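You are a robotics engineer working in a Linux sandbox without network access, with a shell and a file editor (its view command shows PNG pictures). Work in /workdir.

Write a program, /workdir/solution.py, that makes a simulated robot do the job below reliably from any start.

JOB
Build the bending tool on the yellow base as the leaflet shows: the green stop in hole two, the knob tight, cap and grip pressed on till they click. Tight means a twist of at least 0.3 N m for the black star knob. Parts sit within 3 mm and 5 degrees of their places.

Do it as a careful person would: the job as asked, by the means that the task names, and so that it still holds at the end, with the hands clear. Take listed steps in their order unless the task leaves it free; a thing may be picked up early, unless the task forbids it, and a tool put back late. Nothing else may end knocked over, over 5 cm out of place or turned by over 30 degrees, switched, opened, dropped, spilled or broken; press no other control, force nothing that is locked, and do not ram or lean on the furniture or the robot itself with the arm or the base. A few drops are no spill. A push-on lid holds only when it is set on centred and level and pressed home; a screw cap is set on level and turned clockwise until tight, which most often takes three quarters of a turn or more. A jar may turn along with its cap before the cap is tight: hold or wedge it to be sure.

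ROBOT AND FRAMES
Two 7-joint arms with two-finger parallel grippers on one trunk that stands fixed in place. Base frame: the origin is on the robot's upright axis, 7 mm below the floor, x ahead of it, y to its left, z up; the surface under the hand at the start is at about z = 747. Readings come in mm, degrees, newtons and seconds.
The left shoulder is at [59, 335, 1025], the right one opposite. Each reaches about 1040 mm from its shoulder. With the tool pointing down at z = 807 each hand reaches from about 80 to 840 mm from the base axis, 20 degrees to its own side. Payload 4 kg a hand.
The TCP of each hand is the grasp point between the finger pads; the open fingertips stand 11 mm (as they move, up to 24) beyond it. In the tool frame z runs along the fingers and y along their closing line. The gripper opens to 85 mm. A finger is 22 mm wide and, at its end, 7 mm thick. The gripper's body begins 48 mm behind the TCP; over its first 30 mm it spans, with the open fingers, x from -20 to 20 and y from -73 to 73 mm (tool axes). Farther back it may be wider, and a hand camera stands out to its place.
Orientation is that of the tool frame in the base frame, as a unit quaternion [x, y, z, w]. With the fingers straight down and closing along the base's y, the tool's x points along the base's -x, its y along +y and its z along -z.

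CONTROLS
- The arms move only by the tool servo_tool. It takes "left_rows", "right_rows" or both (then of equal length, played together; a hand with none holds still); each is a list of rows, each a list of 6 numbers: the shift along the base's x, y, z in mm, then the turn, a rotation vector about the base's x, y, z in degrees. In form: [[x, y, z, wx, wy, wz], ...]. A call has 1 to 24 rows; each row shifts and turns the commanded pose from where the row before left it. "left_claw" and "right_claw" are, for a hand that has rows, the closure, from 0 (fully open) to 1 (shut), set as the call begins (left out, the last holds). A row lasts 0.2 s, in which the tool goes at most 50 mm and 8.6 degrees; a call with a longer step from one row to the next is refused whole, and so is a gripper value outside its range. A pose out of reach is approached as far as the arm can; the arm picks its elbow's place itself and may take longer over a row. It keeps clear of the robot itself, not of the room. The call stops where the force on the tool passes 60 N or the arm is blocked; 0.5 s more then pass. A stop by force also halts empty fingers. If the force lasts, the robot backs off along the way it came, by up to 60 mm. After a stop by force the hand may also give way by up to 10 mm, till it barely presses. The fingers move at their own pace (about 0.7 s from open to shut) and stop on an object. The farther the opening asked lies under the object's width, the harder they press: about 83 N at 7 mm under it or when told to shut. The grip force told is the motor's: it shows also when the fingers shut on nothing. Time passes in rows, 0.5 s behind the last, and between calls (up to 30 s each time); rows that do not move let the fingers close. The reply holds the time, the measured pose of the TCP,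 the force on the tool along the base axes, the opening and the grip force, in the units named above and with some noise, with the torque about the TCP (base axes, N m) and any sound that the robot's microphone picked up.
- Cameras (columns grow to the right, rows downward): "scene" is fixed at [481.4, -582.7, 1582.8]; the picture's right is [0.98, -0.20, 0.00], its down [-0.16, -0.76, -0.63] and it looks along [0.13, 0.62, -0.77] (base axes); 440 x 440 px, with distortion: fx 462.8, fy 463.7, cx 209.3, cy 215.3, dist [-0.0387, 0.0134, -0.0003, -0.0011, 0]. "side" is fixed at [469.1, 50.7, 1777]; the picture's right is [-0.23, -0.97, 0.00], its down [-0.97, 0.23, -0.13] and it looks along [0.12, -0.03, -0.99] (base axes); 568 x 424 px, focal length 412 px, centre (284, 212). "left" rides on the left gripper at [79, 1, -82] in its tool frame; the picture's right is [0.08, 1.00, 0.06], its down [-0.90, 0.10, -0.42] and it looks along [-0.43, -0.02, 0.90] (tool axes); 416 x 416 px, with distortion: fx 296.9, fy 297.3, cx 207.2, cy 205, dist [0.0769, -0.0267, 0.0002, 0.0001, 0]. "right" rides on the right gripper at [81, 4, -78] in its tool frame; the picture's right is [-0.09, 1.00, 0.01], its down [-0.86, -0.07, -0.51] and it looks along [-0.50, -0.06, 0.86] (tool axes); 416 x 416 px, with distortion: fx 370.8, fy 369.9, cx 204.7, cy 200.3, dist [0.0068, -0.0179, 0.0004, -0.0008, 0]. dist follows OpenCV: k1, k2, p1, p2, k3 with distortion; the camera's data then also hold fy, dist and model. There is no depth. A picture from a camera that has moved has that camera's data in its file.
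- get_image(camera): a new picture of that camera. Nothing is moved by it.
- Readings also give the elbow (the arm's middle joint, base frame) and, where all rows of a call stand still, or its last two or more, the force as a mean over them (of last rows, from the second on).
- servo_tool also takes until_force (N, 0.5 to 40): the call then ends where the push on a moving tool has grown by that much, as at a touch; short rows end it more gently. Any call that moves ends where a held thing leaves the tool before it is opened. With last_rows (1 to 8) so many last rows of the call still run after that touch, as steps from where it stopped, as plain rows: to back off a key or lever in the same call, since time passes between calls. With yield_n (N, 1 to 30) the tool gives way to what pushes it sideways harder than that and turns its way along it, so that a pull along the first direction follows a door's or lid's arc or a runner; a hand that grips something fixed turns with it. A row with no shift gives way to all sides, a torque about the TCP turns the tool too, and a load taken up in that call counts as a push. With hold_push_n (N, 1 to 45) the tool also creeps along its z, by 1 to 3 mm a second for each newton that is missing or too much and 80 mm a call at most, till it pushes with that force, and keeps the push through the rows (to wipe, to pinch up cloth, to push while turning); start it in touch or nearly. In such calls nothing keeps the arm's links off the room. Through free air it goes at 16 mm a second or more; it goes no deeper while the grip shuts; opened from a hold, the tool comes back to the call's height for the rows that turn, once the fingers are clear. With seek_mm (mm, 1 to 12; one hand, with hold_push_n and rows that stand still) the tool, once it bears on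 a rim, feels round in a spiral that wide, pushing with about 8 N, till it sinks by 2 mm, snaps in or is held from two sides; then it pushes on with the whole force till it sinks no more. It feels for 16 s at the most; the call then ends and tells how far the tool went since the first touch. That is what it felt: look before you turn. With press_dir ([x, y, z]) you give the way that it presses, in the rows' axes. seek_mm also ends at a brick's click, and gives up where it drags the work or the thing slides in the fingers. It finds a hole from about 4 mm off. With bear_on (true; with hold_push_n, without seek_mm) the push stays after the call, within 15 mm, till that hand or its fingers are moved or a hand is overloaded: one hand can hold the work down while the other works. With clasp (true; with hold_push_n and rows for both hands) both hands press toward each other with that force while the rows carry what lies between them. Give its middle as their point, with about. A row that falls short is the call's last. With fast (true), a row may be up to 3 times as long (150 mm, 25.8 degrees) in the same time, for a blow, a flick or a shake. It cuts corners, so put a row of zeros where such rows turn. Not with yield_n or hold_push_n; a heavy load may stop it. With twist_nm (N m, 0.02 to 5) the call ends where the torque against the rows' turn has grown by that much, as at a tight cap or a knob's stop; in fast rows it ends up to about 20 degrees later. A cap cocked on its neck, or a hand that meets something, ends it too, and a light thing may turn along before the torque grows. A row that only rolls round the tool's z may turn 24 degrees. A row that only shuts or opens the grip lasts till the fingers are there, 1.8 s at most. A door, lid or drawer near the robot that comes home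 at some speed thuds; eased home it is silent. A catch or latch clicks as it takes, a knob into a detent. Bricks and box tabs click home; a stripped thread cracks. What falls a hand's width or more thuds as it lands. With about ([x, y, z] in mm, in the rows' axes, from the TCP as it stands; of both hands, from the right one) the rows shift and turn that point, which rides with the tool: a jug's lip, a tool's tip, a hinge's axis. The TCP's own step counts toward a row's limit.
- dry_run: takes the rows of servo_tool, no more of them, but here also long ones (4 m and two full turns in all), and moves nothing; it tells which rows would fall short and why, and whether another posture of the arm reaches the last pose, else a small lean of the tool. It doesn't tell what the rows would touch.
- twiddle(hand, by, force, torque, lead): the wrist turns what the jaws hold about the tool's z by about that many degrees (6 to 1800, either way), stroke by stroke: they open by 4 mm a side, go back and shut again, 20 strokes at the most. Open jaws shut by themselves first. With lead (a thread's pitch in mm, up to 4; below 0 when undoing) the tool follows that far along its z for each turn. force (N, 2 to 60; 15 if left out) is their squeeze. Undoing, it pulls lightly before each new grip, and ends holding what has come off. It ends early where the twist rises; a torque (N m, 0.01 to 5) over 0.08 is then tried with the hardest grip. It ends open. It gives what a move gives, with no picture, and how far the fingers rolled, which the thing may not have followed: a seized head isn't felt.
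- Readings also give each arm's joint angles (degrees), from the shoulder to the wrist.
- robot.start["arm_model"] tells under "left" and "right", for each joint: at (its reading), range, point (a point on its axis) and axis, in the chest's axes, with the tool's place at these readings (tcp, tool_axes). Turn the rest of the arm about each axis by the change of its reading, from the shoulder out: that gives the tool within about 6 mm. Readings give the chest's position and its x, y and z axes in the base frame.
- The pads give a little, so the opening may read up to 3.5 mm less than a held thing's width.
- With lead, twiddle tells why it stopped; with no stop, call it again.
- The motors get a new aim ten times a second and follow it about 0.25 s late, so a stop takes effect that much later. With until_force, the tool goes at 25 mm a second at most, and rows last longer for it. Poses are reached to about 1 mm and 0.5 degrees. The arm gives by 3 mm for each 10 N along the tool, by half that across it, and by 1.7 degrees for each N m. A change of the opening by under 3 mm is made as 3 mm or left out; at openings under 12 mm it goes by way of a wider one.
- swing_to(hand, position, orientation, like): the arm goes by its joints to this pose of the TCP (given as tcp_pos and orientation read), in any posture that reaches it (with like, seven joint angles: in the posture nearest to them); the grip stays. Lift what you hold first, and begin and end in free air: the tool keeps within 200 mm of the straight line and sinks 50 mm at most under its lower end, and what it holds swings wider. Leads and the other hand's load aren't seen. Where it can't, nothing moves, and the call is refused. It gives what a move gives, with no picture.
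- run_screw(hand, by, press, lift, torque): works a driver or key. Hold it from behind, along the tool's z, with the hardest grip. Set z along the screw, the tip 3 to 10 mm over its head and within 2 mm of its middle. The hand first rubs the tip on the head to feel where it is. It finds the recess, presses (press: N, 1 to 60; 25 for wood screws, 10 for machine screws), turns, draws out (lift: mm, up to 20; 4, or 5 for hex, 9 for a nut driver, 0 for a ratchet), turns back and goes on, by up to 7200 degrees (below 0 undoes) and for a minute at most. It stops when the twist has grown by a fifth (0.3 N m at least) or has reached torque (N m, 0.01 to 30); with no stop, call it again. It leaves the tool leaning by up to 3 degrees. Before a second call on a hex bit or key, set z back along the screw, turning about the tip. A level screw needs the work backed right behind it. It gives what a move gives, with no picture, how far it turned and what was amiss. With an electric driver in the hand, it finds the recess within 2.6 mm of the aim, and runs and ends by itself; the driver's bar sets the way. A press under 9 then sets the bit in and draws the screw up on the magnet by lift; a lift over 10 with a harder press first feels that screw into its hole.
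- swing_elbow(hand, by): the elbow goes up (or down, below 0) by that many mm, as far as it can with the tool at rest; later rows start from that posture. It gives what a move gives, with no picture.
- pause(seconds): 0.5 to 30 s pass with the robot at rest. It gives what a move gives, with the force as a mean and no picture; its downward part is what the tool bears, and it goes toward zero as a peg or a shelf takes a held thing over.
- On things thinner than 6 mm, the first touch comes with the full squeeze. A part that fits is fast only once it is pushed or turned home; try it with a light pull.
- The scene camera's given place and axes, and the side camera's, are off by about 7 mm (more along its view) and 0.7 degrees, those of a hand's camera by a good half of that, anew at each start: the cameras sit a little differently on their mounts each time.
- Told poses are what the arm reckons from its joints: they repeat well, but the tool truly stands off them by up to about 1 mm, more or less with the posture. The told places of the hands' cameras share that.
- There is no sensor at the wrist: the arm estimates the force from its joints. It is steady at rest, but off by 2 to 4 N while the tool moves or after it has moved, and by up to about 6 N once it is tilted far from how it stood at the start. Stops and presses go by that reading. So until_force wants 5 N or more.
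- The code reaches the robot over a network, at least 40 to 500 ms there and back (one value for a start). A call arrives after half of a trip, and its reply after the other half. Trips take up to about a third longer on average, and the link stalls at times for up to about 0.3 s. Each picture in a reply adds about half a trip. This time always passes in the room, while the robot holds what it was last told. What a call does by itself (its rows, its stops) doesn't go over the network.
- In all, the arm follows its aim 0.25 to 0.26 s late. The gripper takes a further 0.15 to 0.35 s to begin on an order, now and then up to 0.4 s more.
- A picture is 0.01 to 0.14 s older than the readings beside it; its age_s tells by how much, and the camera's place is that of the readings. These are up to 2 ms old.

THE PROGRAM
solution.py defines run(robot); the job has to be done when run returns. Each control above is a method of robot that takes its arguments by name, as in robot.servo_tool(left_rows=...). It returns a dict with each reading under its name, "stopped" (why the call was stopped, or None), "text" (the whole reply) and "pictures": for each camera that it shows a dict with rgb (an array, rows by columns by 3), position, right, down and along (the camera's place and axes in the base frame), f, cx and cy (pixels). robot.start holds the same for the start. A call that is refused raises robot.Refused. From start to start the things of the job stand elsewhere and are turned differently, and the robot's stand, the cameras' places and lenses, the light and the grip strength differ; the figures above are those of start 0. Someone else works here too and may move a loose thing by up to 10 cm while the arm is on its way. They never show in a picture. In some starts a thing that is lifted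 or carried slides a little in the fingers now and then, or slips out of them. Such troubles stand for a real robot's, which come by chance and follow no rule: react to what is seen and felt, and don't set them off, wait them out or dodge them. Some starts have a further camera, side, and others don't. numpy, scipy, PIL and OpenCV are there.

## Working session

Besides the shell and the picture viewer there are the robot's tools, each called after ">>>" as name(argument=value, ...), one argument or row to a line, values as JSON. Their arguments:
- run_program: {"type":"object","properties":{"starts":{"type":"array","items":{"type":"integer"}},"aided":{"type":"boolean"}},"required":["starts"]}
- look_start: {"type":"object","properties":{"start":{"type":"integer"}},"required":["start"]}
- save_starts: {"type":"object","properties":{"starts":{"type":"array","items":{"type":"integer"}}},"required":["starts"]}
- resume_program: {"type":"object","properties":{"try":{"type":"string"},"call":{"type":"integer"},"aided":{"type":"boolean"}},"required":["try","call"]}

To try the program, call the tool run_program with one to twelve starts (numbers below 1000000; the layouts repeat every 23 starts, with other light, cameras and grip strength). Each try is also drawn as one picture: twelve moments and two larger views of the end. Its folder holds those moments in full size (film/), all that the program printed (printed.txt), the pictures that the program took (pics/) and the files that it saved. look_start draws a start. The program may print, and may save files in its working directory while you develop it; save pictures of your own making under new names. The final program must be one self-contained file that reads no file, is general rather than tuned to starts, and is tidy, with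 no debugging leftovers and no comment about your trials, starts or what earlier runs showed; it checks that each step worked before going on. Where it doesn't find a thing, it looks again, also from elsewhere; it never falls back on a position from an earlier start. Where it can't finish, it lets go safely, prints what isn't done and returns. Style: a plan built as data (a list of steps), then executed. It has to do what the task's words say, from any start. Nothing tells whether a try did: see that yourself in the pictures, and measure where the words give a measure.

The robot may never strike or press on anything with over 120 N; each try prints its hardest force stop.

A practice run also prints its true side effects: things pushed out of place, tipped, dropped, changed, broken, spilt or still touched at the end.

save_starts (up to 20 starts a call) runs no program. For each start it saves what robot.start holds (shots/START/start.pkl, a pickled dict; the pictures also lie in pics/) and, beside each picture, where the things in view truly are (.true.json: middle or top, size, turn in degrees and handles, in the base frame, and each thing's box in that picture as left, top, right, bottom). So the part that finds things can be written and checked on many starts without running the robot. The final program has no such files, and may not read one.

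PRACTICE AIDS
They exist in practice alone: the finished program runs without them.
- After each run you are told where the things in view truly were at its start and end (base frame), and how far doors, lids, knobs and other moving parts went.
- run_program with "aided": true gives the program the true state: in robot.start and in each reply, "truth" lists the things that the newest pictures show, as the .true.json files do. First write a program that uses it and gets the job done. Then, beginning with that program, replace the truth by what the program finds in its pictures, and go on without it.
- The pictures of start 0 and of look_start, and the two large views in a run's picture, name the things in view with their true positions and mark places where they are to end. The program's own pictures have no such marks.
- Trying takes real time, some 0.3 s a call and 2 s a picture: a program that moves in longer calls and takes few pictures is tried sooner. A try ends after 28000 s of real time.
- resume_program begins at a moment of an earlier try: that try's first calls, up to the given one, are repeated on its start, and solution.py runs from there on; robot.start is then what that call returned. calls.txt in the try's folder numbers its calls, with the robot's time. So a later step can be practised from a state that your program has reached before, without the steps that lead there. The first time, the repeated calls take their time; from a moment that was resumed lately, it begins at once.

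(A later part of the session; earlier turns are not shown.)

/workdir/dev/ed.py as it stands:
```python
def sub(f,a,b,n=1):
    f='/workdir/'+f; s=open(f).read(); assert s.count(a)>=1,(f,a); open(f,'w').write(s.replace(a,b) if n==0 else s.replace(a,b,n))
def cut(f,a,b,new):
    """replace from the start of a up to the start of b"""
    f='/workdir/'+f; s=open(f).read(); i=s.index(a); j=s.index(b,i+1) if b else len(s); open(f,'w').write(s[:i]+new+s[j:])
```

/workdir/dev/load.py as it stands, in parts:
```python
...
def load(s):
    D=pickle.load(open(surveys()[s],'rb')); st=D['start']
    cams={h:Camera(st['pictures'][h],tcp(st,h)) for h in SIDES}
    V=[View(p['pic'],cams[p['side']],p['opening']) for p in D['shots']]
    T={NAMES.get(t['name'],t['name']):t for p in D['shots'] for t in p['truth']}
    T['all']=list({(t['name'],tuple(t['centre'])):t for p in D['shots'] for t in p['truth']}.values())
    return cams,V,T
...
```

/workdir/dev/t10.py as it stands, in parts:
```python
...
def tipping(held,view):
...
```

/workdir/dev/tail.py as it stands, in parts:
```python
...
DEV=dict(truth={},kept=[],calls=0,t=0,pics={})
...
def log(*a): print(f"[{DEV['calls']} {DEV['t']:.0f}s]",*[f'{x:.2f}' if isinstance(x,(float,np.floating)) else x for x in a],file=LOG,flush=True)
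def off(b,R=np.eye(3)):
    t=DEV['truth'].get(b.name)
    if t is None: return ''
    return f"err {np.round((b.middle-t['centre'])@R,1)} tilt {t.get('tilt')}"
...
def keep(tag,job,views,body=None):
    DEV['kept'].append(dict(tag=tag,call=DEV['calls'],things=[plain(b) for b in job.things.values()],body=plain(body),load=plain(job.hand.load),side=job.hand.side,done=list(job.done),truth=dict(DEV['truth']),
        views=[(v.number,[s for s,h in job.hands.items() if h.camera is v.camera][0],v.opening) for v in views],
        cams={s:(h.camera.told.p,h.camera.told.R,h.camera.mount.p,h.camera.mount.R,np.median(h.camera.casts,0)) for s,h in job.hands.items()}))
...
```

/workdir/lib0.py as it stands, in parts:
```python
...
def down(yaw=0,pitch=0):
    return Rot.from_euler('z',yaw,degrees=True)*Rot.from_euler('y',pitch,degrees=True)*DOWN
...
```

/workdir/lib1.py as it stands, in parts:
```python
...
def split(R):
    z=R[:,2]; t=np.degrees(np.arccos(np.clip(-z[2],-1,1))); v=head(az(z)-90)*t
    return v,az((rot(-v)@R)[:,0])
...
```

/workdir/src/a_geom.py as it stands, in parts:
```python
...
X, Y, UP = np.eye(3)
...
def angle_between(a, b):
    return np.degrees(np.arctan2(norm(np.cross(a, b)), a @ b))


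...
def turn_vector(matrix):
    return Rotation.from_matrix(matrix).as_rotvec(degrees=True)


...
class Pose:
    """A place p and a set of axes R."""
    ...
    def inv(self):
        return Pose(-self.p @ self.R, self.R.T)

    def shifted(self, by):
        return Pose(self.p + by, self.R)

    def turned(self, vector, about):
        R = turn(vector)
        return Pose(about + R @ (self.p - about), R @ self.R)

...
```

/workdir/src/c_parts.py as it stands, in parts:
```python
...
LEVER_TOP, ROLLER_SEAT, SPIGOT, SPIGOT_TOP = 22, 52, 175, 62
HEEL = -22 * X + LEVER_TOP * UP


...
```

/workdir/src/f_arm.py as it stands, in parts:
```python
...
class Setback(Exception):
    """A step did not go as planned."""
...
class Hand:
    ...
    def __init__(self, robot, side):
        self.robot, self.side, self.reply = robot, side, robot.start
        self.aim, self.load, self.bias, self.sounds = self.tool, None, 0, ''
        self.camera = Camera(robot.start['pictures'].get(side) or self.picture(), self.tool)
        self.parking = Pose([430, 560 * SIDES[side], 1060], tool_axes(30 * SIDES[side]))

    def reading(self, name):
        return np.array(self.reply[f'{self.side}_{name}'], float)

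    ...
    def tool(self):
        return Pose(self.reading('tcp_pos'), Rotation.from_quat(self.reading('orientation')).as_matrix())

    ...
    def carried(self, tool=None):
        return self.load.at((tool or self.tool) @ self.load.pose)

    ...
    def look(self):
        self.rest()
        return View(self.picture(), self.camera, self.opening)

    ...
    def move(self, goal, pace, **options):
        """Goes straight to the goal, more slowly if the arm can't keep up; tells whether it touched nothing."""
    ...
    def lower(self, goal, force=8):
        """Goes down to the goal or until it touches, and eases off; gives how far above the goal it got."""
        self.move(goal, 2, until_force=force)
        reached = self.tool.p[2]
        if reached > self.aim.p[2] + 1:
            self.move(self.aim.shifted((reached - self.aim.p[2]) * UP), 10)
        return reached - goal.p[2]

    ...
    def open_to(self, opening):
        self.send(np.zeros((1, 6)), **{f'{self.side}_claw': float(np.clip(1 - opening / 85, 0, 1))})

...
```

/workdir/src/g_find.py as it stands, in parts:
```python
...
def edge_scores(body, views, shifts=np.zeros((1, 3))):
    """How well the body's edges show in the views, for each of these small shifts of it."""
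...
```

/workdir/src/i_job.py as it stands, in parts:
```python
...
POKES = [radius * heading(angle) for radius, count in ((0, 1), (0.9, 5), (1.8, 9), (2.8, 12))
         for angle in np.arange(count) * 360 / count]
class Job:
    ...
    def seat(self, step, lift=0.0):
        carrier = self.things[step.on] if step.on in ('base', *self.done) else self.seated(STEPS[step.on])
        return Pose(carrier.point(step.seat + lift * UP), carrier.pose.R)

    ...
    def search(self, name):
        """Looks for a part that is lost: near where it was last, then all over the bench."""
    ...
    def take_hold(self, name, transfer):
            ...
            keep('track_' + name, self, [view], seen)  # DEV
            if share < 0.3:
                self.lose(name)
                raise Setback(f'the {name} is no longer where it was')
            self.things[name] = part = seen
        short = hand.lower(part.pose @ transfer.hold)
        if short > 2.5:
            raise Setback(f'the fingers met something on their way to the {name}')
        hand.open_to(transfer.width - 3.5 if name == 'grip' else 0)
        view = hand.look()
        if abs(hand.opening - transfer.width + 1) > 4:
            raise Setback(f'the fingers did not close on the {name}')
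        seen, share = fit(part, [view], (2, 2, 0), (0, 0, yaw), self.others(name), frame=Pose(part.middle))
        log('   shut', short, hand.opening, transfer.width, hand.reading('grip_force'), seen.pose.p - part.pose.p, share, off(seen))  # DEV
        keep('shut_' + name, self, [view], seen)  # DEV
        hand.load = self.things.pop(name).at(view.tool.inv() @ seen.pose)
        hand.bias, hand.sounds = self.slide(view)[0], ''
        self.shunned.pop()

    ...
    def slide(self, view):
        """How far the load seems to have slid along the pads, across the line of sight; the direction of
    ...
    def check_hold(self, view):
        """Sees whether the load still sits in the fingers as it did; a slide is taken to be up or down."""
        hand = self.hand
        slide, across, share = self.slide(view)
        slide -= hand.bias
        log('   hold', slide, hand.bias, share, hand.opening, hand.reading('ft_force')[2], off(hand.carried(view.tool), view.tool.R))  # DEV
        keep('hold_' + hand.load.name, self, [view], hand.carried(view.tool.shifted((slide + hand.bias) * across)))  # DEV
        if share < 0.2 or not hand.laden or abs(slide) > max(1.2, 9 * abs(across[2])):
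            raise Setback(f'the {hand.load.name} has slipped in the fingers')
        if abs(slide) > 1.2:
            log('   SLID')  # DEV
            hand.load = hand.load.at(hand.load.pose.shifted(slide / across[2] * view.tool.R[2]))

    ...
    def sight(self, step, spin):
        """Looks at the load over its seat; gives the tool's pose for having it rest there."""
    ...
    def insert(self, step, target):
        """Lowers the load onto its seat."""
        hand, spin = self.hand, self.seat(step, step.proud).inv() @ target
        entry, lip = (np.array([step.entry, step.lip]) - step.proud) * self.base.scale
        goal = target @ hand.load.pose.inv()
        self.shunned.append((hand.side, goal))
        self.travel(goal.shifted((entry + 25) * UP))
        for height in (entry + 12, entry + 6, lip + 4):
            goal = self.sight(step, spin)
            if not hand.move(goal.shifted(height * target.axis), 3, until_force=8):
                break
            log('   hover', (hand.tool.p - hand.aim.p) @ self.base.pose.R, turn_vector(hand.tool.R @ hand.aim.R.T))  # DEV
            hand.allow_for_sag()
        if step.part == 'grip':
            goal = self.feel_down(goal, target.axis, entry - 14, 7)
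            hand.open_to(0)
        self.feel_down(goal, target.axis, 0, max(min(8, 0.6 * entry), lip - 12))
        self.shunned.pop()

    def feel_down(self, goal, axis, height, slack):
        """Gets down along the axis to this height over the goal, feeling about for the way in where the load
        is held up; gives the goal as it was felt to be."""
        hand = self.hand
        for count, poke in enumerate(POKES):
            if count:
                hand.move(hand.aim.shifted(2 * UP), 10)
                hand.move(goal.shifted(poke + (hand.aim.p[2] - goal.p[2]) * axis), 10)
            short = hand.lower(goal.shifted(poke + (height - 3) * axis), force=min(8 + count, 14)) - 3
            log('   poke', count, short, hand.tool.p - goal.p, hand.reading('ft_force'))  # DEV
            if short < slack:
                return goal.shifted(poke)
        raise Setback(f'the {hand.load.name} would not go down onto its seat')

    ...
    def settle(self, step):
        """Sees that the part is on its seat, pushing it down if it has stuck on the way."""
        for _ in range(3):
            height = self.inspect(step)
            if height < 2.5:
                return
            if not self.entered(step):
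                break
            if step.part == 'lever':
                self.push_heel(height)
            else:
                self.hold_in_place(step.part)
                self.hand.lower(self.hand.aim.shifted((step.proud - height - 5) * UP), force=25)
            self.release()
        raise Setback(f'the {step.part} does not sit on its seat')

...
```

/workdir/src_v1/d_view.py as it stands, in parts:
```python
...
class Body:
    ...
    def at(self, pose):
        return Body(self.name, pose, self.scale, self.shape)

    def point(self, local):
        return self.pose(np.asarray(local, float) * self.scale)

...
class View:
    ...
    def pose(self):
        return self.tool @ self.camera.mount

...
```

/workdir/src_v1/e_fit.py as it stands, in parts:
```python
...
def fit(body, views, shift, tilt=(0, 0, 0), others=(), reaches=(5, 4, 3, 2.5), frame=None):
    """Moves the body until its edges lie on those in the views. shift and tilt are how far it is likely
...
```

```bash
cd /workdir && export OMP_NUM_THREADS=1 && python - <<'E'
import sys; sys.path.insert(0,'dev')
from ed import *
sub('src/c_parts.py','HEEL = -22 * X + LEVER_TOP * UP\n','HEEL, BALANCE = -22 * X + LEVER_TOP * UP, 71 * X + 20 * UP\n')
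sub('src/i_job.py','''        if step.part == 'grip':
            goal = self.feel_down(goal, target.axis, entry - 14, 7)
''','''        if step.part == 'lever':
            goal = self.start_lever(goal @ hand.load.pose, lip)
        if step.part == 'grip':
            goal = self.feel_down(goal, target.axis, entry - 14, 7)
''')
sub('src/i_job.py','''    def feel_down(self,''','''    def tipping(self):
        """How far the lever seems to have tipped between the pads, hub up."""
        view = self.hand.look()
        held = self.hand.carried(view.tool)
        pivot = Pose(held.point(BALANCE), held.pose.R)
        guesses = [held.at(held.pose.turned(angle * pivot.R[:, 1], pivot.p)) for angle in np.arange(-6, 10, 0.5)]
        seen, _ = fit(max(guesses, key=lambda guess: edge_scores(guess, [view])[0]), [view], (0.2, 0.2, 0.2), (0, 3, 0.3), frame=pivot)
        keep('tipping', self, [view], seen)  # DEV
        return turn_vector(pivot.R.T @ seen.pose.R)[1]

    def start_lever(self, target, lip):
        """Gets the lever's bore over the shoulder of the post; gives the tool's pose for having it rest on its seat.
        Where the bore catches, the lever tips before any force is felt, so this goes by sight."""
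        hand, level = self.hand, self.tipping()
        for poke in POKES[:15]:
            goal = target.shifted(0.4 * target.R[:, 0] + 0.7 * poke) @ hand.load.pose.inv()
            for depth in (-5, 5, 12):
                hand.move(goal.shifted((lip - depth) * UP), 2, until_force=10)
                tipped = self.tipping() - level
                log('   dip', poke, depth, tipped, (hand.tool.p - goal.p) @ target.R, hand.reading('ft_force'), off(hand.carried()))  # DEV
                if abs(tipped) > 1.3:
                    break
            else:
                return goal
            hand.load = hand.load.at(hand.load.pose.turned(tipped * hand.load.pose.R[:, 1], hand.load.point(BALANCE)))
            if abs(tipped) > 8 or angle_between(hand.load.pose.axis, -UP) > 35:
                break
        raise Setback('the lever would not go onto the post')

    def feel_down(self,''')
E
./build.sh dev/tail.py; grep -n -B12 -A8 -E "poke 1 " runs/033_*/log.txt | grep -E "fit |shut|hold|hover|poke|sight|lever" | cut -c6-140; sed -n '/^\[780/,/^\[815/p' runs/033_start7/log.txt | cut -c1-140
```

```text
033_start18/log.txt-70-[330 574s]    shut -0.04 51.50 52.98 70.0 [0.4 0.  0. ] 0.43 err [-0.1 -0.2  0.1] tilt 0
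033_start18/log.txt-71-[334 579s]    hold -0.01 -0.04 0.44 51.50 -2.90 err [-0.1 -0.6 -0.1] tilt 0
033_start18/log.txt-72-[339 586s]    hold -0.02 -0.04 0.47 51.50 -1.30 err [-0.6 -0.4  0.1] tilt 0
033_start18/log.txt-73-[339 586s]    sight [-0.49 -0.52  0.21] 0.76 1.00
033_start18/log.txt-74-[340 588s]    hover [-0.23  0.15 -0.44] [-0.06  0.12 -0.1 ]
033_start18/log.txt-75-[342 589s]    hold 0.01 -0.04 0.46 51.50 -1.70 err [-0.5 -0.7 -0.6] tilt 0
033_start18/log.txt-76-[342 589s]    sight [-0.54 -0.44  0.35] 0.75 1.00
033_start18/log.txt-77-[343 590s]    hover [-0.18 -0.3   0.62] [-0.06  0.12 -0.1 ]
033_start18/log.txt-78-[345 591s]    hold 0.01 -0.04 0.46 51.50 -1.40 err [-0.7  0.4 -0.2] tilt 0
033_start18/log.txt-79-[345 591s]    sight [-0.41 -0.56  0.38] 0.75 1.00
033_start18/log.txt-80-[346 594s]    hover [-0.81 -0.38 -0.4 ] [ 0.03 -0.09  0.26]
033_start18/log.txt-81-[347 596s]    poke 0 23.44 [-0.25  0.38 23.44] [-0.9 -0.5 -0.7]
033_start18/log.txt:82:[350 600s]    poke 1 23.64 [ 0.15 -0.12 23.64] [-2.1 -0.1 -2. ]
033_start18/log.txt-83-[353 603s]    poke 2 23.74 [-0.25  0.78 23.74] [-0.6 -1.1 -2.2]
033_start18/log.txt-84-[356 607s]    poke 3 23.24 [-0.35  0.28 23.24] [-1.2 -0.9 -1.3]
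033_start18/log.txt-85-[360 613s]    poke 4 0.14 [-0.45 -0.42  0.34] [ 2.1 -0.2  0.7]
033_start18/log.txt-89-[376 637s] fit washer right cost 0.12 pick yaw 46 slant 0 [650.  29.  17.  63.  -5.] place [597. -45. 816.] yaw 
033_start19/log.txt-11-[108 178s]    shut 0.43 35.70 36.74 92.9 [-0.24 -0.91  0.  ] 0.51 err [-1.3 -0.3 -1.2] tilt 0
033_start19/log.txt-12-[112 182s]    hold -0.31 -0.02 0.53 35.70 -2.20 err [-0.8  0.3  0.9] tilt 0
033_start19/log.txt-13-[115 187s]    hold -0.27 -0.02 0.63 35.70 0.10 err [-0.7  0.2  1.2] tilt 0
033_start19/log.txt-14-[115 187s]    sight [-0.02 -0.22  0.38] 0.68 0.89
033_start19/log.txt-15-[116 189s]    hover [ 0.25 -0.45 -0.77] [-0.19  0.07 -0.1 ]
033_start19/log.txt-16-[118 190s]    hold -0.15 -0.02 0.59 35.70 0.00 err [-0.9  0.2  1.7] tilt 0
033_start19/log.txt-17-[118 190s]    sight [-0.3   0.07  0.26] 0.71 0.87
033_start19/log.txt-18-[119 191s]    hover [-0.4  -0.13 -0.95] [ 0.32  0.11 -0.1 ]
033_start19/log.txt-19-[121 192s]    hold -0.24 -0.02 0.59 35.70 -0.20 err [-0.5  0.2  1.2] tilt 0
033_start19/log.txt-20-[121 192s]    sight [-0.4   0.14  0.22] 0.69 0.87
033_start19/log.txt-21-[122 195s]    hover [0.25 0.13 0.2 ] [-0.04 -0.49 -0.07]
033_start19/log.txt-22-[123 197s]    poke 0 43.55 [ 0.01  0.54 43.55] [ 1.4 -0.1 -1.3]
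033_start19/log.txt:23:[126 200s]    poke 1 44.65 [ 1.11  0.04 44.65] [ 0.5  2.  -0.3]
033_start19/log.txt-24-[130 208s]    poke 2 -3.05 [ 0.11  0.34 -3.05] [1.  2.5 0. ]
033_start19/log.txt-26-[139 221s] == step 1 lever
033_start20/log.txt-133-[508 942s]    sight [ 0.53 -0.22  0.12] 0.72 0.66
033_start20/log.txt-134-[508 942s]    lever 0 -0.25 [-0.04 -0.03  0.05] 0.71 True err [ 0.7 -0.7  0.4] tilt 1
033_start20/log.txt-135-[509 944s]    hover [-0.16 -0.82 -0.25] [-0.08 -0.05 -0.1 ]
033_start20/log.txt-136-[511 946s]    hold -0.20 0.08 0.54 11.20 1.90 err [ 0.6 -0.1 -0.6] tilt 1
033_start20/log.txt-137-[511 946s]    sight [ 0.39 -0.26  0.42] 0.74 0.61
033_start20/log.txt-138-[511 946s]    lever 0 -0.23 [-0.03 -0.03  0.05] 0.71 True err [ 0.6 -0.8  0.7] tilt 1
033_start20/log.txt-139-[512 947s]    hover [-0.1  -0.4  -0.65] [-0.    0.03 -0.12]
033_start20/log.txt-140-[514 948s]    hold -0.18 0.08 0.54 11.20 1.00 err [ 0.8 -0.5 -0.7] tilt 1
033_start20/log.txt-141-[514 948s]    sight [ 0.48 -0.47  0.09] 0.74 0.59
033_start20/log.txt-142-[514 948s]    lever 0 -0.24 [-0.02 -0.04  0.05] 0.74 True err [ 0.7 -1.   0.4] tilt 1
033_start20/log.txt-143-[515 950s]    hover [-0.09 -0.58 -0.33] [-0.    0.03 -0.11]
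033_start20/log.txt-144-[516 952s]    poke 0 11.68 [-0.38  0.01 11.68] [ 0.4 -0.2  2.8]
033_start20/log.txt:145:[519 956s]    poke 1 13.38 [ 1.62 -0.89 13.38] [ 1.1 -2.7  2. ]
033_start20/log.txt-146-[522 960s]    poke 2 11.98 [ 0.22  0.41 11.98] [ 0.1 -1.7  1.8]
033_start20/log.txt-147-[526 965s]    poke 3 0.08 [-0.48  0.61  0.08] [0.1 0.5 2.3]
033_start20/log.txt-148-[535 981s]    lever 0 -0.00 [0.11 0.07 0.04] 0.63 True err [-0.3 -0.4  0.3] tilt 1
033_start20/log.txt-151-[542 992s]    lever 0 -0.12 [ 0.1  -0.02 -0.02] 0.76 True err [-0.5 -0.5  0.2] tilt 1
033_start20/log.txt-153-[549 1003s] fit roller right cost 0.27 pick yaw 77 slant 0 [664.  26.  17.  65.  67.] place [578. -40. 787.] ya
033_start7/log.txt-253-[848 1503s]    sight [ 0.44 -0.23 -0.36] 0.67 0.89
033_start7/log.txt-254-[848 1503s]    lever 0 -0.76 [0.05 0.1  0.14] 0.65 True err [ 0.2 -0.1 -0.1] tilt 1
033_start7/log.txt-255-[849 1505s]    hover [-0.13 -0.45 -0.1 ] [ 0.02  0.08 -0.13]
033_start7/log.txt-256-[851 1507s]    hold 0.17 0.00 0.52 26.50 0.10 err [ 0.4 -0.3 -5.1] tilt 4
033_start7/log.txt-257-[851 1507s]    sight [ 0.54 -0.13 -0.29] 0.64 0.89
033_start7/log.txt-258-[851 1507s]    lever 0 -0.74 [0.04 0.07 0.12] 0.63 True err [ 0.3  0.  -0.1] tilt 1
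033_start7/log.txt-259-[852 1508s]    hover [ 0.35 -0.2   0.13] [-0.08  0.03 -0.19]
033_start7/log.txt-260-[854 1509s]    hold -0.02 0.00 0.43 26.50 -0.80 err [ 0.4 -0.6 -5.1] tilt 4
033_start7/log.txt-261-[854 1509s]    sight [ 0.41  0.13 -0.45] 0.66 0.89
033_start7/log.txt-262-[854 1509s]    lever 0 -0.71 [0.09 0.05 0.13] 0.67 True err [ 0.3  0.2 -0.2] tilt 1
033_start7/log.txt-263-[855 1511s]    hover [-0.6   0.27  0.19] [-0.06 -0.07  0.19]
033_start7/log.txt-264-[856 1512s]    poke 0 15.79 [ 0.65 -0.1  41.98] [ 1.6 -0.8 -1.6]
033_start7/log.txt:265:[859 1516s]    poke 1 15.19 [ 1.55 -0.3  41.38] [ 0.7  0.2 -0.4]
033_start7/log.txt-266-[862 1521s]    poke 2 3.99 [ 0.05 -0.1  30.18] [ 2.  -0.1 -0.4]
033_start7/log.txt-267-[864 1524s]    poke 0 29.88 [ 0.18 -1.16 29.88] [1.8 0.  0. ]
033_start7/log.txt:268:[867 1528s]    poke 1 29.58 [ 0.38 -1.16 29.58] [2.8 0.5 1.1]
033_start7/log.txt-269-[870 1532s]    poke 2 29.78 [ 0.58 -0.96 29.78] [ 3.1 -1.9  0.1]
033_start7/log.txt-270-[873 1536s]    poke 3 29.78 [-0.62 -1.06 29.78] [ 2.9 -3.3  0.6]
033_start7/log.txt-271-[876 1540s]    poke 4 29.58 [-0.32 -1.36 29.58] [ 1.3 -0.9 -1.3]
033_start7/log.txt-272-[879 1543s]    poke 5 29.68 [ 0.08 -1.16 29.68] [-0.1 -0.8 -1.2]
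033_start7/log.txt-273-[882 1547s]    poke 6 29.68 [ 1.28 -0.96 29.68] [-0.1 -2.3  0.2]
033_start7/log.txt-274-[885 1551s]    poke 7 29.48 [ 1.48 -1.26 29.48] [ 2.  -4.1 -1. ]
033_start7/log.txt-275-[888 1555s]    poke 8 29.68 [ 0.58 -0.96 29.68] [ 0.9 -3.6 -0.1]
033_start7/log.txt-276-[891 1559s]    poke 9 30.18 [-0.42 -0.66 30.18] [ 0.7 -3.4  0.7]
[780 1363s] locate grip [834.14  85.18 756.46] [ 0.32  0.05 -0.55] 0.69 [0.58] err [ 0.3  0.4 -0.5] tilt 90
[780 1363s] fit grip right cost 3.24 pick yaw 50 slant 42 [646.  22.  24.  21.  56.] place [ 653. -254.  795.] yaw -124 slant 49 [477.  44. 
[785 1386s]    track 45 [ 0.12 -0.76  0.  ] -0.23 0.73 err [ 0.4 -0.4  0.3] tilt 90
[788 1389s]    track 15 [-0.26  0.12  0.  ] 1.47 0.73 err [ 0.2 -0.3  0.3] tilt 90
[792 1394s]    shut 0.05 26.50 27.00 12.3 [-0.62  0.39  0.  ] 0.56 err [-0.2 -1.1  0.3] tilt 90
[796 1399s]    hold -0.22 0.02 0.04 23.80 -1.50 err [ 24.1  17.8 -39.3] tilt 90
[796 1399s] SETBACK the grip has slipped in the fingers 
[800 1410s]    parked right [-52.4  20.1 -29.5  82.    9.7  80.4  -7.3]
[800 1410s] == step 8 grip
[813 1437s] found grip [819.39 106.53 756.76] 90.00 0.66 err [ 0.4  0.2 -0.2] tilt 90
[820 1447s]    lever 0 -0.58 [ 0.06  0.05 -0.02] 0.65 True err [0.  0.1 0.1] tilt 1
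[827 1458s] locate grip [819.32 106.37 756.54] [-0.07 -0.16 -0.22] 0.71 [0.6] err [ 0.3  0.1 -0.5] tilt 90
[827 1458s] fit grip right cost 2.70 pick yaw 63 slant 42 [674.  18.  28.  34.  69.] place [ 654. -254.  795.] yaw -124 slant 49 [477.  44. 
[832 1480s]    track 45 [ 0.2  -0.85  0.  ] -0.57 0.75 err [ 0.5 -0.8  0.3] tilt 90
[835 1483s]    track 15 [-0.26 -0.07  0.  ] 1.86 0.71 err [ 0.3 -0.9  0.3] tilt 90
[839 1488s]    shut -0.35 26.10 27.00 8.3 [-0.16  0.14  0.  ] 0.69 err [ 0.1 -0.7  0.3] tilt 90
[843 1494s]    hold 0.03 0.00 0.71 26.10 -0.60 err [-0.4  0.2 -0.6] tilt 90
[848 1503s]    hold -4.33 0.00 0.38 26.50 -0.40 err [ 4.3 -0.6 -2.5] tilt 4
[848 1503s]    SLID
[848 1503s]    sight [ 0.44 -0.23 -0.36] 0.67 0.89
[848 1503s]    lever 0 -0.76 [0.05 0.1  0.14] 0.65 True err [ 0.2 -0.1 -0.1] tilt 1
[849 1505s]    hover [-0.13 -0.45 -0.1 ] [ 0.02  0.08 -0.13]
[851 1507s]    hold 0.17 0.00 0.52 26.50 0.10 err [ 0.4 -0.3 -5.1] tilt 4
[851 1507s]    sight [ 0.54 -0.13 -0.29] 0.64 0.89
[851 1507s]    lever 0 -0.74 [0.04 0.07 0.12] 0.63 True err [ 0.3  0.  -0.1] tilt 1
[852 1508s]    hover [ 0.35 -0.2   0.13] [-0.08  0.03 -0.19]
[854 1509s]    hold -0.02 0.00 0.43 26.50 -0.80 err [ 0.4 -0.6 -5.1] tilt 4
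[854 1509s]    sight [ 0.41  0.13 -0.45] 0.66 0.89
[854 1509s]    lever 0 -0.71 [0.09 0.05 0.13] 0.67 True err [ 0.3  0.2 -0.2] tilt 1
[855 1511s]    hover [-0.6   0.27  0.19] [-0.06 -0.07  0.19]
[856 1512s]    poke 0 15.79 [ 0.65 -0.1  41.98] [ 1.6 -0.8 -1.6]
[859 1516s]    poke 1 15.19 [ 1.55 -0.3  41.38] [ 0.7  0.2 -0.4]
[862 1521s]    poke 2 3.99 [ 0.05 -0.1  30.18] [ 2.  -0.1 -0.4]
[864 1524s]    poke 0 29.88 [ 0.18 -1.16 29.88] [1.8 0.  0. ]
[867 1528s]    poke 1 29.58 [ 0.38 -1.16 29.58] [2.8 0.5 1.1]
[870 1532s]    poke 2 29.78 [ 0.58 -0.96 29.78] [ 3.1 -1.9  0.1]
[873 1536s]    poke 3 29.78 [-0.62 -1.06 29.78] [ 2.9 -3.3  0.6]
[876 1540s]    poke 4 29.58 [-0.32 -1.36 29.58] [ 1.3 -0.9 -1.3]
[879 1543s]    poke 5 29.68 [ 0.08 -1.16 29.68] [-0.1 -0.8 -1.2]
[882 1547s]    poke 6 29.68 [ 1.28 -0.96 29.68] [-0.1 -2.3  0.2]
[885 1551s]    poke 7 29.48 [ 1.48 -1.26 29.48] [ 2.  -4.1 -1. ]
[888 1555s]    poke 8 29.68 [ 0.58 -0.96 29.68] [ 0.9 -3.6 -0.1]
[891 1559s]    poke 9 30.18 [-0.42 -0.66 30.18] [ 0.7 -3.4  0.7]
[894 1563s]    poke 10 30.08 [-1.32 -0.66 30.08] [ 1.2 -2.1 -0.4]
[897 1566s]    poke 11 29.88 [-1.32 -1.26 29.88] [ 1.3 -0.7  0.2]
[900 1570s]    poke 12 29.78 [-0.42 -0.96 29.78] [ 0.9 -0.9 -0.1]
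[903 1574s]    poke 13 29.88 [ 0.48 -0.96 29.88] [0.8 0.  0.1]
[906 1578s]    poke 14 30.18 [ 1.48 -1.06 30.18] [ 0.9  0.3 -1.1]
[909 1582s]    poke 15 30.38 [ 2.18 -1.26 30.38] [-0.1 -0.8 -0.8]
[912 1585s]    poke 16 29.98 [ 1.88 -1.06 29.98] [ 2.2 -1.7  0.3]
[915 1589s]    poke 17 29.68 [ 1.38 -0.96 29.68] [ 1.  -2.3  0.2]
[918 1593s]    poke 18 29.78 [ 0.58 -0.96 29.78] [ 1.3 -1.   1.1]
[921 1598s]    poke 19 29.78 [ 0.18 -1.16 29.78] [1.4 1.5 0. ]
[924 1602s]    poke 20 29.48 [-1.32 -1.16 29.48] [1.8 2.9 0. ]
[927 1605s]    poke 21 28.58 [-1.22 -1.46 28.58] [-0.2  0.6 -0.9]
[930 1609s]    poke 22 28.08 [-0.22 -1.96 28.08] [ 1.1  1.6 -0.1]
[931 1611s]    press 12 [ 646.9 -265.9  872.1] [-0.1  1.3 11.1] []
[932 1613s]    press 22 [ 646.8 -266.2  871.2] [-2.4  0.4 20.9] []
[933 1615s]    press 30 [ 646.7 -266.7  869.3] [-4.4 -0.9 29.5] []
[934 1617s]    press 36 [ 646.3 -267.6  842.3] [-4.6 -2.  22.6] []
[935 1619s] !! heard snap
[935 1619s]    press 41 [ 647.  -266.3  823.3] [-4.7 -1.1 26.8] ['snap']
[945 1638s]    lever 0 -0.43 [-0.01 -0.01  0.01] 0.70 True err [0.2 0.  0.1] tilt 1
[945 1638s] inspect grip [0.26 0.11 0.72] -1.14 0.74 0.73 err [ 0.3 -0.6  1.3] tilt 1
[945 1638s] == step 9 stop
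[952 1648s] locate stop [487.46  85.75 744.11] [ 0.25 -0.03 -0.52] 0.56 [0.72] err [ 0.5 -0.3  0.4] tilt 0
[952 1648s] fit stop left cost 0.20 pick yaw -99 slant 12 [483.  50.   6.  38. -69.] place [659. -16. 750.] yaw -78 slant 12 [660.  30.   7.
[953 1654s]    parked right [-53.4  20.2 -31.   82.1  10.4  80.5  -8. ]
[958 1664s]    track 45 [-0.5  -0.31  0.  ] 0.00 0.54 err [-0.  -0.6  0.2] tilt 0
[961 1667s]    track 15 [ 0.2   0.14 -0.  ] 0.00 0.55 err [ 0.2 -0.4  0.2] tilt 0
[965 1673s]    shut -0.31 28.90 29.08 34.0 [-0.53 -0.12 -0.  ] 0.54 err [-0.4 -0.5  0.2] tilt 0
[969 1678s]    hold -0.05 0.02 0.56 28.90 -2.90 err [ 0.8 -0.1 -0. ] tilt 0
[972 1682s]    hold -0.04 0.02 0.64 28.90 -2.30 err [ 0.7 -0.1 -0.2] tilt 0
[972 1682s]    sight [-0.17  0.08  0.03] 0.70 0.82
[973 1684s]    hover [-0.82  0.38  0.17] [ 0.02 -0.13  0.  ]
[975 1686s]    hold 0.01 0.02 0.65 28.90 -2.00 err [ 1.2  0.3 -0.8] tilt 0
[975 1686s]    sight [-0.3   0.15  0.23] 0.69 0.79
[976 1687s]    hover [ 0.04  0.47 -0.12] [ 0.02 -0.13  0.  ]
[978 1688s]    hold -0.02 0.02 0.63 28.90 -1.50 err [ 0.4  0.  -0.1] tilt 0
[978 1688s]    sight [0.12 0.35 0.19] 0.69 0.77
[979 1690s]    hover [ 0.29 -0.34 -0.19] [ 0.09 -0.04 -0.  ]
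[981 1693s]    poke 0 0.45 [-0.15 -0.07  0.45] [-2.  -1.8 -0.4]
[990 1708s] inspect stop [ 0.1   0.1  -0.55] 12.18 0.79 0.74 err [ 0.1  0.4 -0.1] tilt 0
[990 1708s] == step 10 lever
[997 1720s]    lever 0 -0.56 [-0.05 -0.01  0.  ] 0.81 True err [-0.1  0.   0.1] tilt 1
[997 1720s] askew -0.56
[997 1720s] in place grip right cost 0.20 pick yaw 86 slant 1 [614.  41.  15.  64.  68.] place [ 654. -254.  794.] yaw 86 slant 1 [614.  41.
[998 1725s]    parked left [-55.6  20.7 -34.4  82.2  11.7  80.7  -9. ]
[1003 1735s]    track 45 [0.71 0.24 0.  ] -0.00 0.65 err [ 0.4 -0.5  0.9] tilt 1
[1006 1739s]    track 15 [-0.15 -0.29  0.  ] -0.00 0.64 err [ 0.2 -0.8  0.9] tilt 1
[1010 1744s]    shut -0.34 26.90 27.00 9.4 [0.1  0.35 0.  ] 0.57 err [ 0.3 -0.4  0.9] tilt 1
[1020 1761s]    lever -2 -0.32 [0.06 0.02 0.01] 0.76 True err [0.4 0.1 0.1] tilt 1
[1020 1761s] askew -0.32
[1021 1765s]    parked right [-53.4  20.4 -31.3  82.1  10.6  80.5  -7.9]
[1021 1765s] cpu 86.66
```

```bash
cd /workdir && python - <<'E'
import re,glob,os
for f in sorted(glob.glob('/workdir/runs/0[23]*/log.txt')):
    if f.split('/')[3][:3] not in('024','025','026','032','033'): continue
    out=None
    for l in open(f):
        if re.search(r'\] (fit|aside) ',l) or '== step' in l:
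            if out: print(out)
            out=None
            if '] fit grip' in l: out=f.split('/')[3].replace('_start','/')+' sl '+'/'.join(re.findall(r'slant (\d+)',l))
        elif out:
            w=l.split(']',1)[1].split()
            e=re.search(r'err \[(.*)\] tilt (\d+)',l)
            if w[0]=='shut': out+=f' open {float(w[2])-float(w[3]):.1f} F {w[4]}'; n=0
            if w[0]=='hold':
                n+=1
                if n in(2,3) or float(w[3])<.2: out+=f' | {w[1]} o{w[4][:-1]} [{" ".join(e[1].split())}] t{e[2]}'
            if w[0]=='poke' and w[1] in('1','8'): out+=' P'+w[1]
            if w[0]=='SETBACK': out+=' SETBACK '+' '.join(w[1:5])
E
```

```text
024/10 sl 30/61 open -1.3 F 10.2 | [ o-0.24 [-2.2 -0. 0.8] t90 | [-0.08 o [0.7 -0.3 1.] t1 | [-0.27 o [0.7 0.4 0.1] t1Traceback (most recent call last):
  File "<stdin>", line 16, in <module>
ValueError: could not convert string to float: '0.06]'
```

```bash
cd /workdir && cat > dev/grips.py <<'E'
import re,glob,os,sys
for f in sorted(glob.glob('/workdir/runs/*/log.txt')):
    if f.split('/')[3][:3] not in sys.argv[1:]: continue
    out=None
    for l in open(f):
        if re.search(r'\] (fit|aside) ',l) or '== step' in l:
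            if out: print(out)
            out=None
            if '] fit grip' in l: out=f.split('/')[3].replace('_start','/')+' sl '+'/'.join(re.findall(r'slant (\d+)',l))
        elif out and l[0]=='[':
            w=l.split(']',1)[1].split()
            e=re.search(r'err \[(.*)\] tilt (\d+)',l)
            if w[0]=='shut': out+=f' open {float(w[2])-float(w[3]):.1f} F {w[4]}'; n=0
            if w[0]=='hold':
                n+=1
                if n in(2,3) or float(w[3])<.2: out+=f' | {w[1]} o{w[4][:-1]} [{" ".join(e[1].split())}] t{e[2]}'
            if w[0]=='poke' and w[1] in('1','8'): out+=' P'+w[1]
            if w[0]=='SETBACK': out+=' SETBACK '+' '.join(w[1:5])
E
python dev/grips.py 025 026 032 033
```

```text
025/0 sl 30/61 open -3.3 F 8.8 | 0.09 o22.8 [0.2 1.6 -0.8] t1 | -0.10 o25.6 [0.5 1.6 -0.8] t1
025/1 sl 30/59 open -1.3 F 24.7 SETBACK the right hand was
025/1 sl 30/60 open -1.8 F 20.8 | 0.06 o24.0 [-0.6 -0.1 0.2] t1 | -0.08 o25.2 [0.1 0.2 0.8] t1 P1
025/11 sl 42/47 open -3.1 F 15.8 SETBACK the left hand was
025/11 sl 42/47 open -1.8 F 6.4 | 0.04 o24.9 [-0.6 0.3 0.5] t1 SETBACK the lever cannot be | 0.01 o24.9 [-0.8 0. 0.2] t90
025/11 sl 42/48 open -2.4 F 8.7 | 0.19 o24.3 [0. 0.1 0.3] t1 SETBACK the lever cannot be | 0.13 o24.3 [-0.4 1. 0.4] t90
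025/11 sl 54/36 open -2.4 F 7.3 | -0.16 o24.3 [-0.2 0.8 -0.1] t0 | -0.11 o26.0 [-0.6 0.6 0.2] t1 P1
025/12 sl 42/47 open -1.3 F 13.0 | -0.52 o23.2 [0. 0. 1.1] t1 | -0.76 o24.3 [-0.5 0.4 1.3] t1 SETBACK the lever cannot be
025/12 sl 42/48 open -1.8 F 12.0 | 0.13 o22.7 [-1.2 0.1 0.5] t1 | -0.06 o24.0 [-0.8 0. 0.2] t0
025/3 sl 30/59 open -1.4 F 11.7 | 0.25 o25.9 [-0.4 0.7 0.5] t1 SETBACK the lever cannot be | 0.23 o25.9 [-0.7 -0. -0.3] t90
025/3 sl 30/61 open -1.4 F 14.5 | 0.11 o25.9 [-0.3 0.1 -0.4] t1 | -0.12 o26.6 [-0.3 -0. -0.5] t1 P1
026/13 sl 54/36 open -0.8 F 9.6 | 0.07 o24.3 [-0.4 -0.1 -0.9] t1 | 0.05 o24.3 [-0.2 0.1 -0.7] t1 P1
026/6 sl 42/47 open -1.0 F 10.1 | -0.08 o23.6 [-0.7 -0.1 -0.] t1 | -0.24 o24.3 [-0.7 -0.2 0.9] t1
026/7 sl 42/47 open -0.1 F 9.9 | -0.04 o26.9 [-1.5 -0.1 0.4] t1 | -0.06 o26.9 [-0.6 -0.3 0.3] t1
032/14 sl 30/59 open -0.7 F 9.6 | 0.04 o26.4 [-0.5 -0.4 1.3] t1 | 0.05 o26.4 [-0.7 0. 0.9] t1
032/4 sl 42/49 open -0.9 F 17.2 | 0.14 o23.7 [-1.5 -0.4 -0.2] t1 | 0.09 o24.1 [-1.4 0.1 0.1] t1 P1
032/5 sl 42/47 open -1.8 F 13.4 | -0.07 o25.2 [-1.5 0.2 0.9] t1 | -0.06 o25.2 [-1.7 -0.6 1.2] t1 P1
032/6 sl 30/60 open -1.0 F 11.9 | -0.12 o23.6 [-0.5 0.2 0.5] t1 | -0.26 o24.3 [-0.2 -0.7 -0.6] t1
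032/7 sl 42/49 open -0.1 F 9.6 | -0.03 o26.9 [-1.2 -0.3 -0.2] t1 | -0.03 o26.9 [-0.8 0.2 -0.1] t1
032/8 sl 42/47 open -1.4 F 8.2 | -0.04 o22.8 [-1.8 0.2 1.] t1 | -0.03 o22.8 [-1.8 0.5 1.1] t0
033/15 sl 42/47 open -2.1 F 5.2 | -0.08 o22.4 [0. -0.9 -0.] t1 | -0.08 o22.4 [-0.1 -0.6 -0.8] t1
033/16 sl 30/60 open -1.8 F 8.9 | -0.30 o22.8 [-1.3 -0.5 1.2] t1 | -0.32 o22.8 [-1.9 0.2 1.2] t2
033/18 sl 30/60 open -1.4 F 10.6 | -0.09 o26.2 [-0.2 0.1 1.7] t1 | -0.04 o26.2 [-0.8 -0.4 1.1] t1
033/19 sl 42/47 open -1.7 F 16.5 | -0.08 o24.8 [-1. 0.6 0.8] t1 | -0.07 o24.8 [-0.9 0.2 -0.1] t1
033/20 sl 30/60 open -1.1 F 14.8 | -0.65 o24.0 [0.7 -0.1 0.9] t1 | -0.63 o24.0 [0.4 0.3 0.7] t1
033/21 sl 42/47 open -0.8 F 18.2 | -0.03 o26.4 [-0.8 0.9 -0.4] t0 | -0.02 o26.4 [-0.1 1.1 -0.1] t1
033/7 sl 42/49 open -0.5 F 12.3 | -0.22 o23.8 [24.1 17.8 -39.3] t90 SETBACK the grip has slipped
033/7 sl 42/49 open -0.9 F 8.3 | -4.33 o26.5 [4.3 -0.6 -2.5] t4 | 0.17 o26.5 [0.4 -0.3 -5.1] t4 P1 P1 P8
```

```bash
cd /workdir && export OMP_NUM_THREADS=1 && python - <<'E'
import sys; sys.path.insert(0,'dev')
from ed import *
sub('src/i_job.py','''        hand.open_to(transfer.width - 3.5 if name == 'grip' else 0)
''','''        hand.open_to(transfer.width - 6 if name == 'grip' else 0)
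''')
sub('src/i_job.py','''        if abs(hand.opening - transfer.width + 1) > 4:
''','''        if not 0.7 * transfer.width < hand.opening < transfer.width + 3:
''')
sub('src/i_job.py','''        hand.bias, hand.sounds = self.slide(view)[0], \'\'
''','''        hand.bias, hand.last_seen, hand.sounds = self.slide(view)[0], view.tool, \'\'
''')
sub('src/f_arm.py','''        self.aim, self.load, self.bias, self.sounds = self.tool, None, 0, \'\'
''','''        self.aim, self.load, self.bias, self.last_seen, self.sounds = self.tool, None, 0, None, \'\'
''')
sub('src/i_job.py','''        """Sees whether the load still sits in the fingers as it did; a slide is taken to be up or down."""
''','''        """Sees whether the load still sits in the fingers as it did. A small slide is taken to be up or down
        and allowed for, unless the hand has been tipped over meanwhile."""
''')
sub('src/i_job.py','''        if share < 0.2 or not hand.laden or abs(slide) > max(1.2, 9 * abs(across[2])):
''','''        steady = angle_between(view.tool.R[2], hand.last_seen.R[2]) < 25
        hand.last_seen = view.tool
        if share < 0.2 or not hand.laden or abs(slide) > max(1.2, 9 * abs(across[2]) * steady):
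''')
sub('src/i_job.py','''            hand.open_to(0)
        self.feel_down(goal, target.axis, 0, max(min(8, 0.6 * entry), lip - 12))
''','''            hand.open_to(0)
            hand.lower(goal.shifted(-3 * target.axis), force=12)
        else:
            self.feel_down(goal, target.axis, 0, max(min(8, 0.6 * entry), lip - 12))
''')
E
./build.sh dev/tail.py; sed -n 76,100p src/b_shape.py
```

```text
def bore(diameter, z0, z1, at=(0, 0)):
    return Prism(circle(diameter / 2, at), z0, z1, hollow=True)


def block(length, width, z0, z1, at=(0, 0)):
    return Prism(np.array([[1, 1], [-1, 1], [-1, -1], [1, -1]]) * [length / 2, width / 2] + at[:2], z0, z1)


class Shape:
    """A rigid thing made of prisms."""

    def __init__(self, *prisms):
        self.prisms = prisms
        self.solids = [p for p in prisms if not p.hollow]
        step = max(2, max(p.radii.max() for p in prisms) / 30)
        self.skin = np.vstack([p.skin(step) for p in self.solids])
        self.middle = (self.skin.min(0) + self.skin.max(0)) / 2

    def hides(self, points, eye):
        return np.any([s.hides(points, eye) for s in self.solids], 0)

    def edges(self, eye):
        points, ways = (np.vstack(a) for a in zip(*(p.edges(eye) for p in self.prisms)))
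        seen = ~self.hides(points, eye)
        return points[seen], ways[seen]
```

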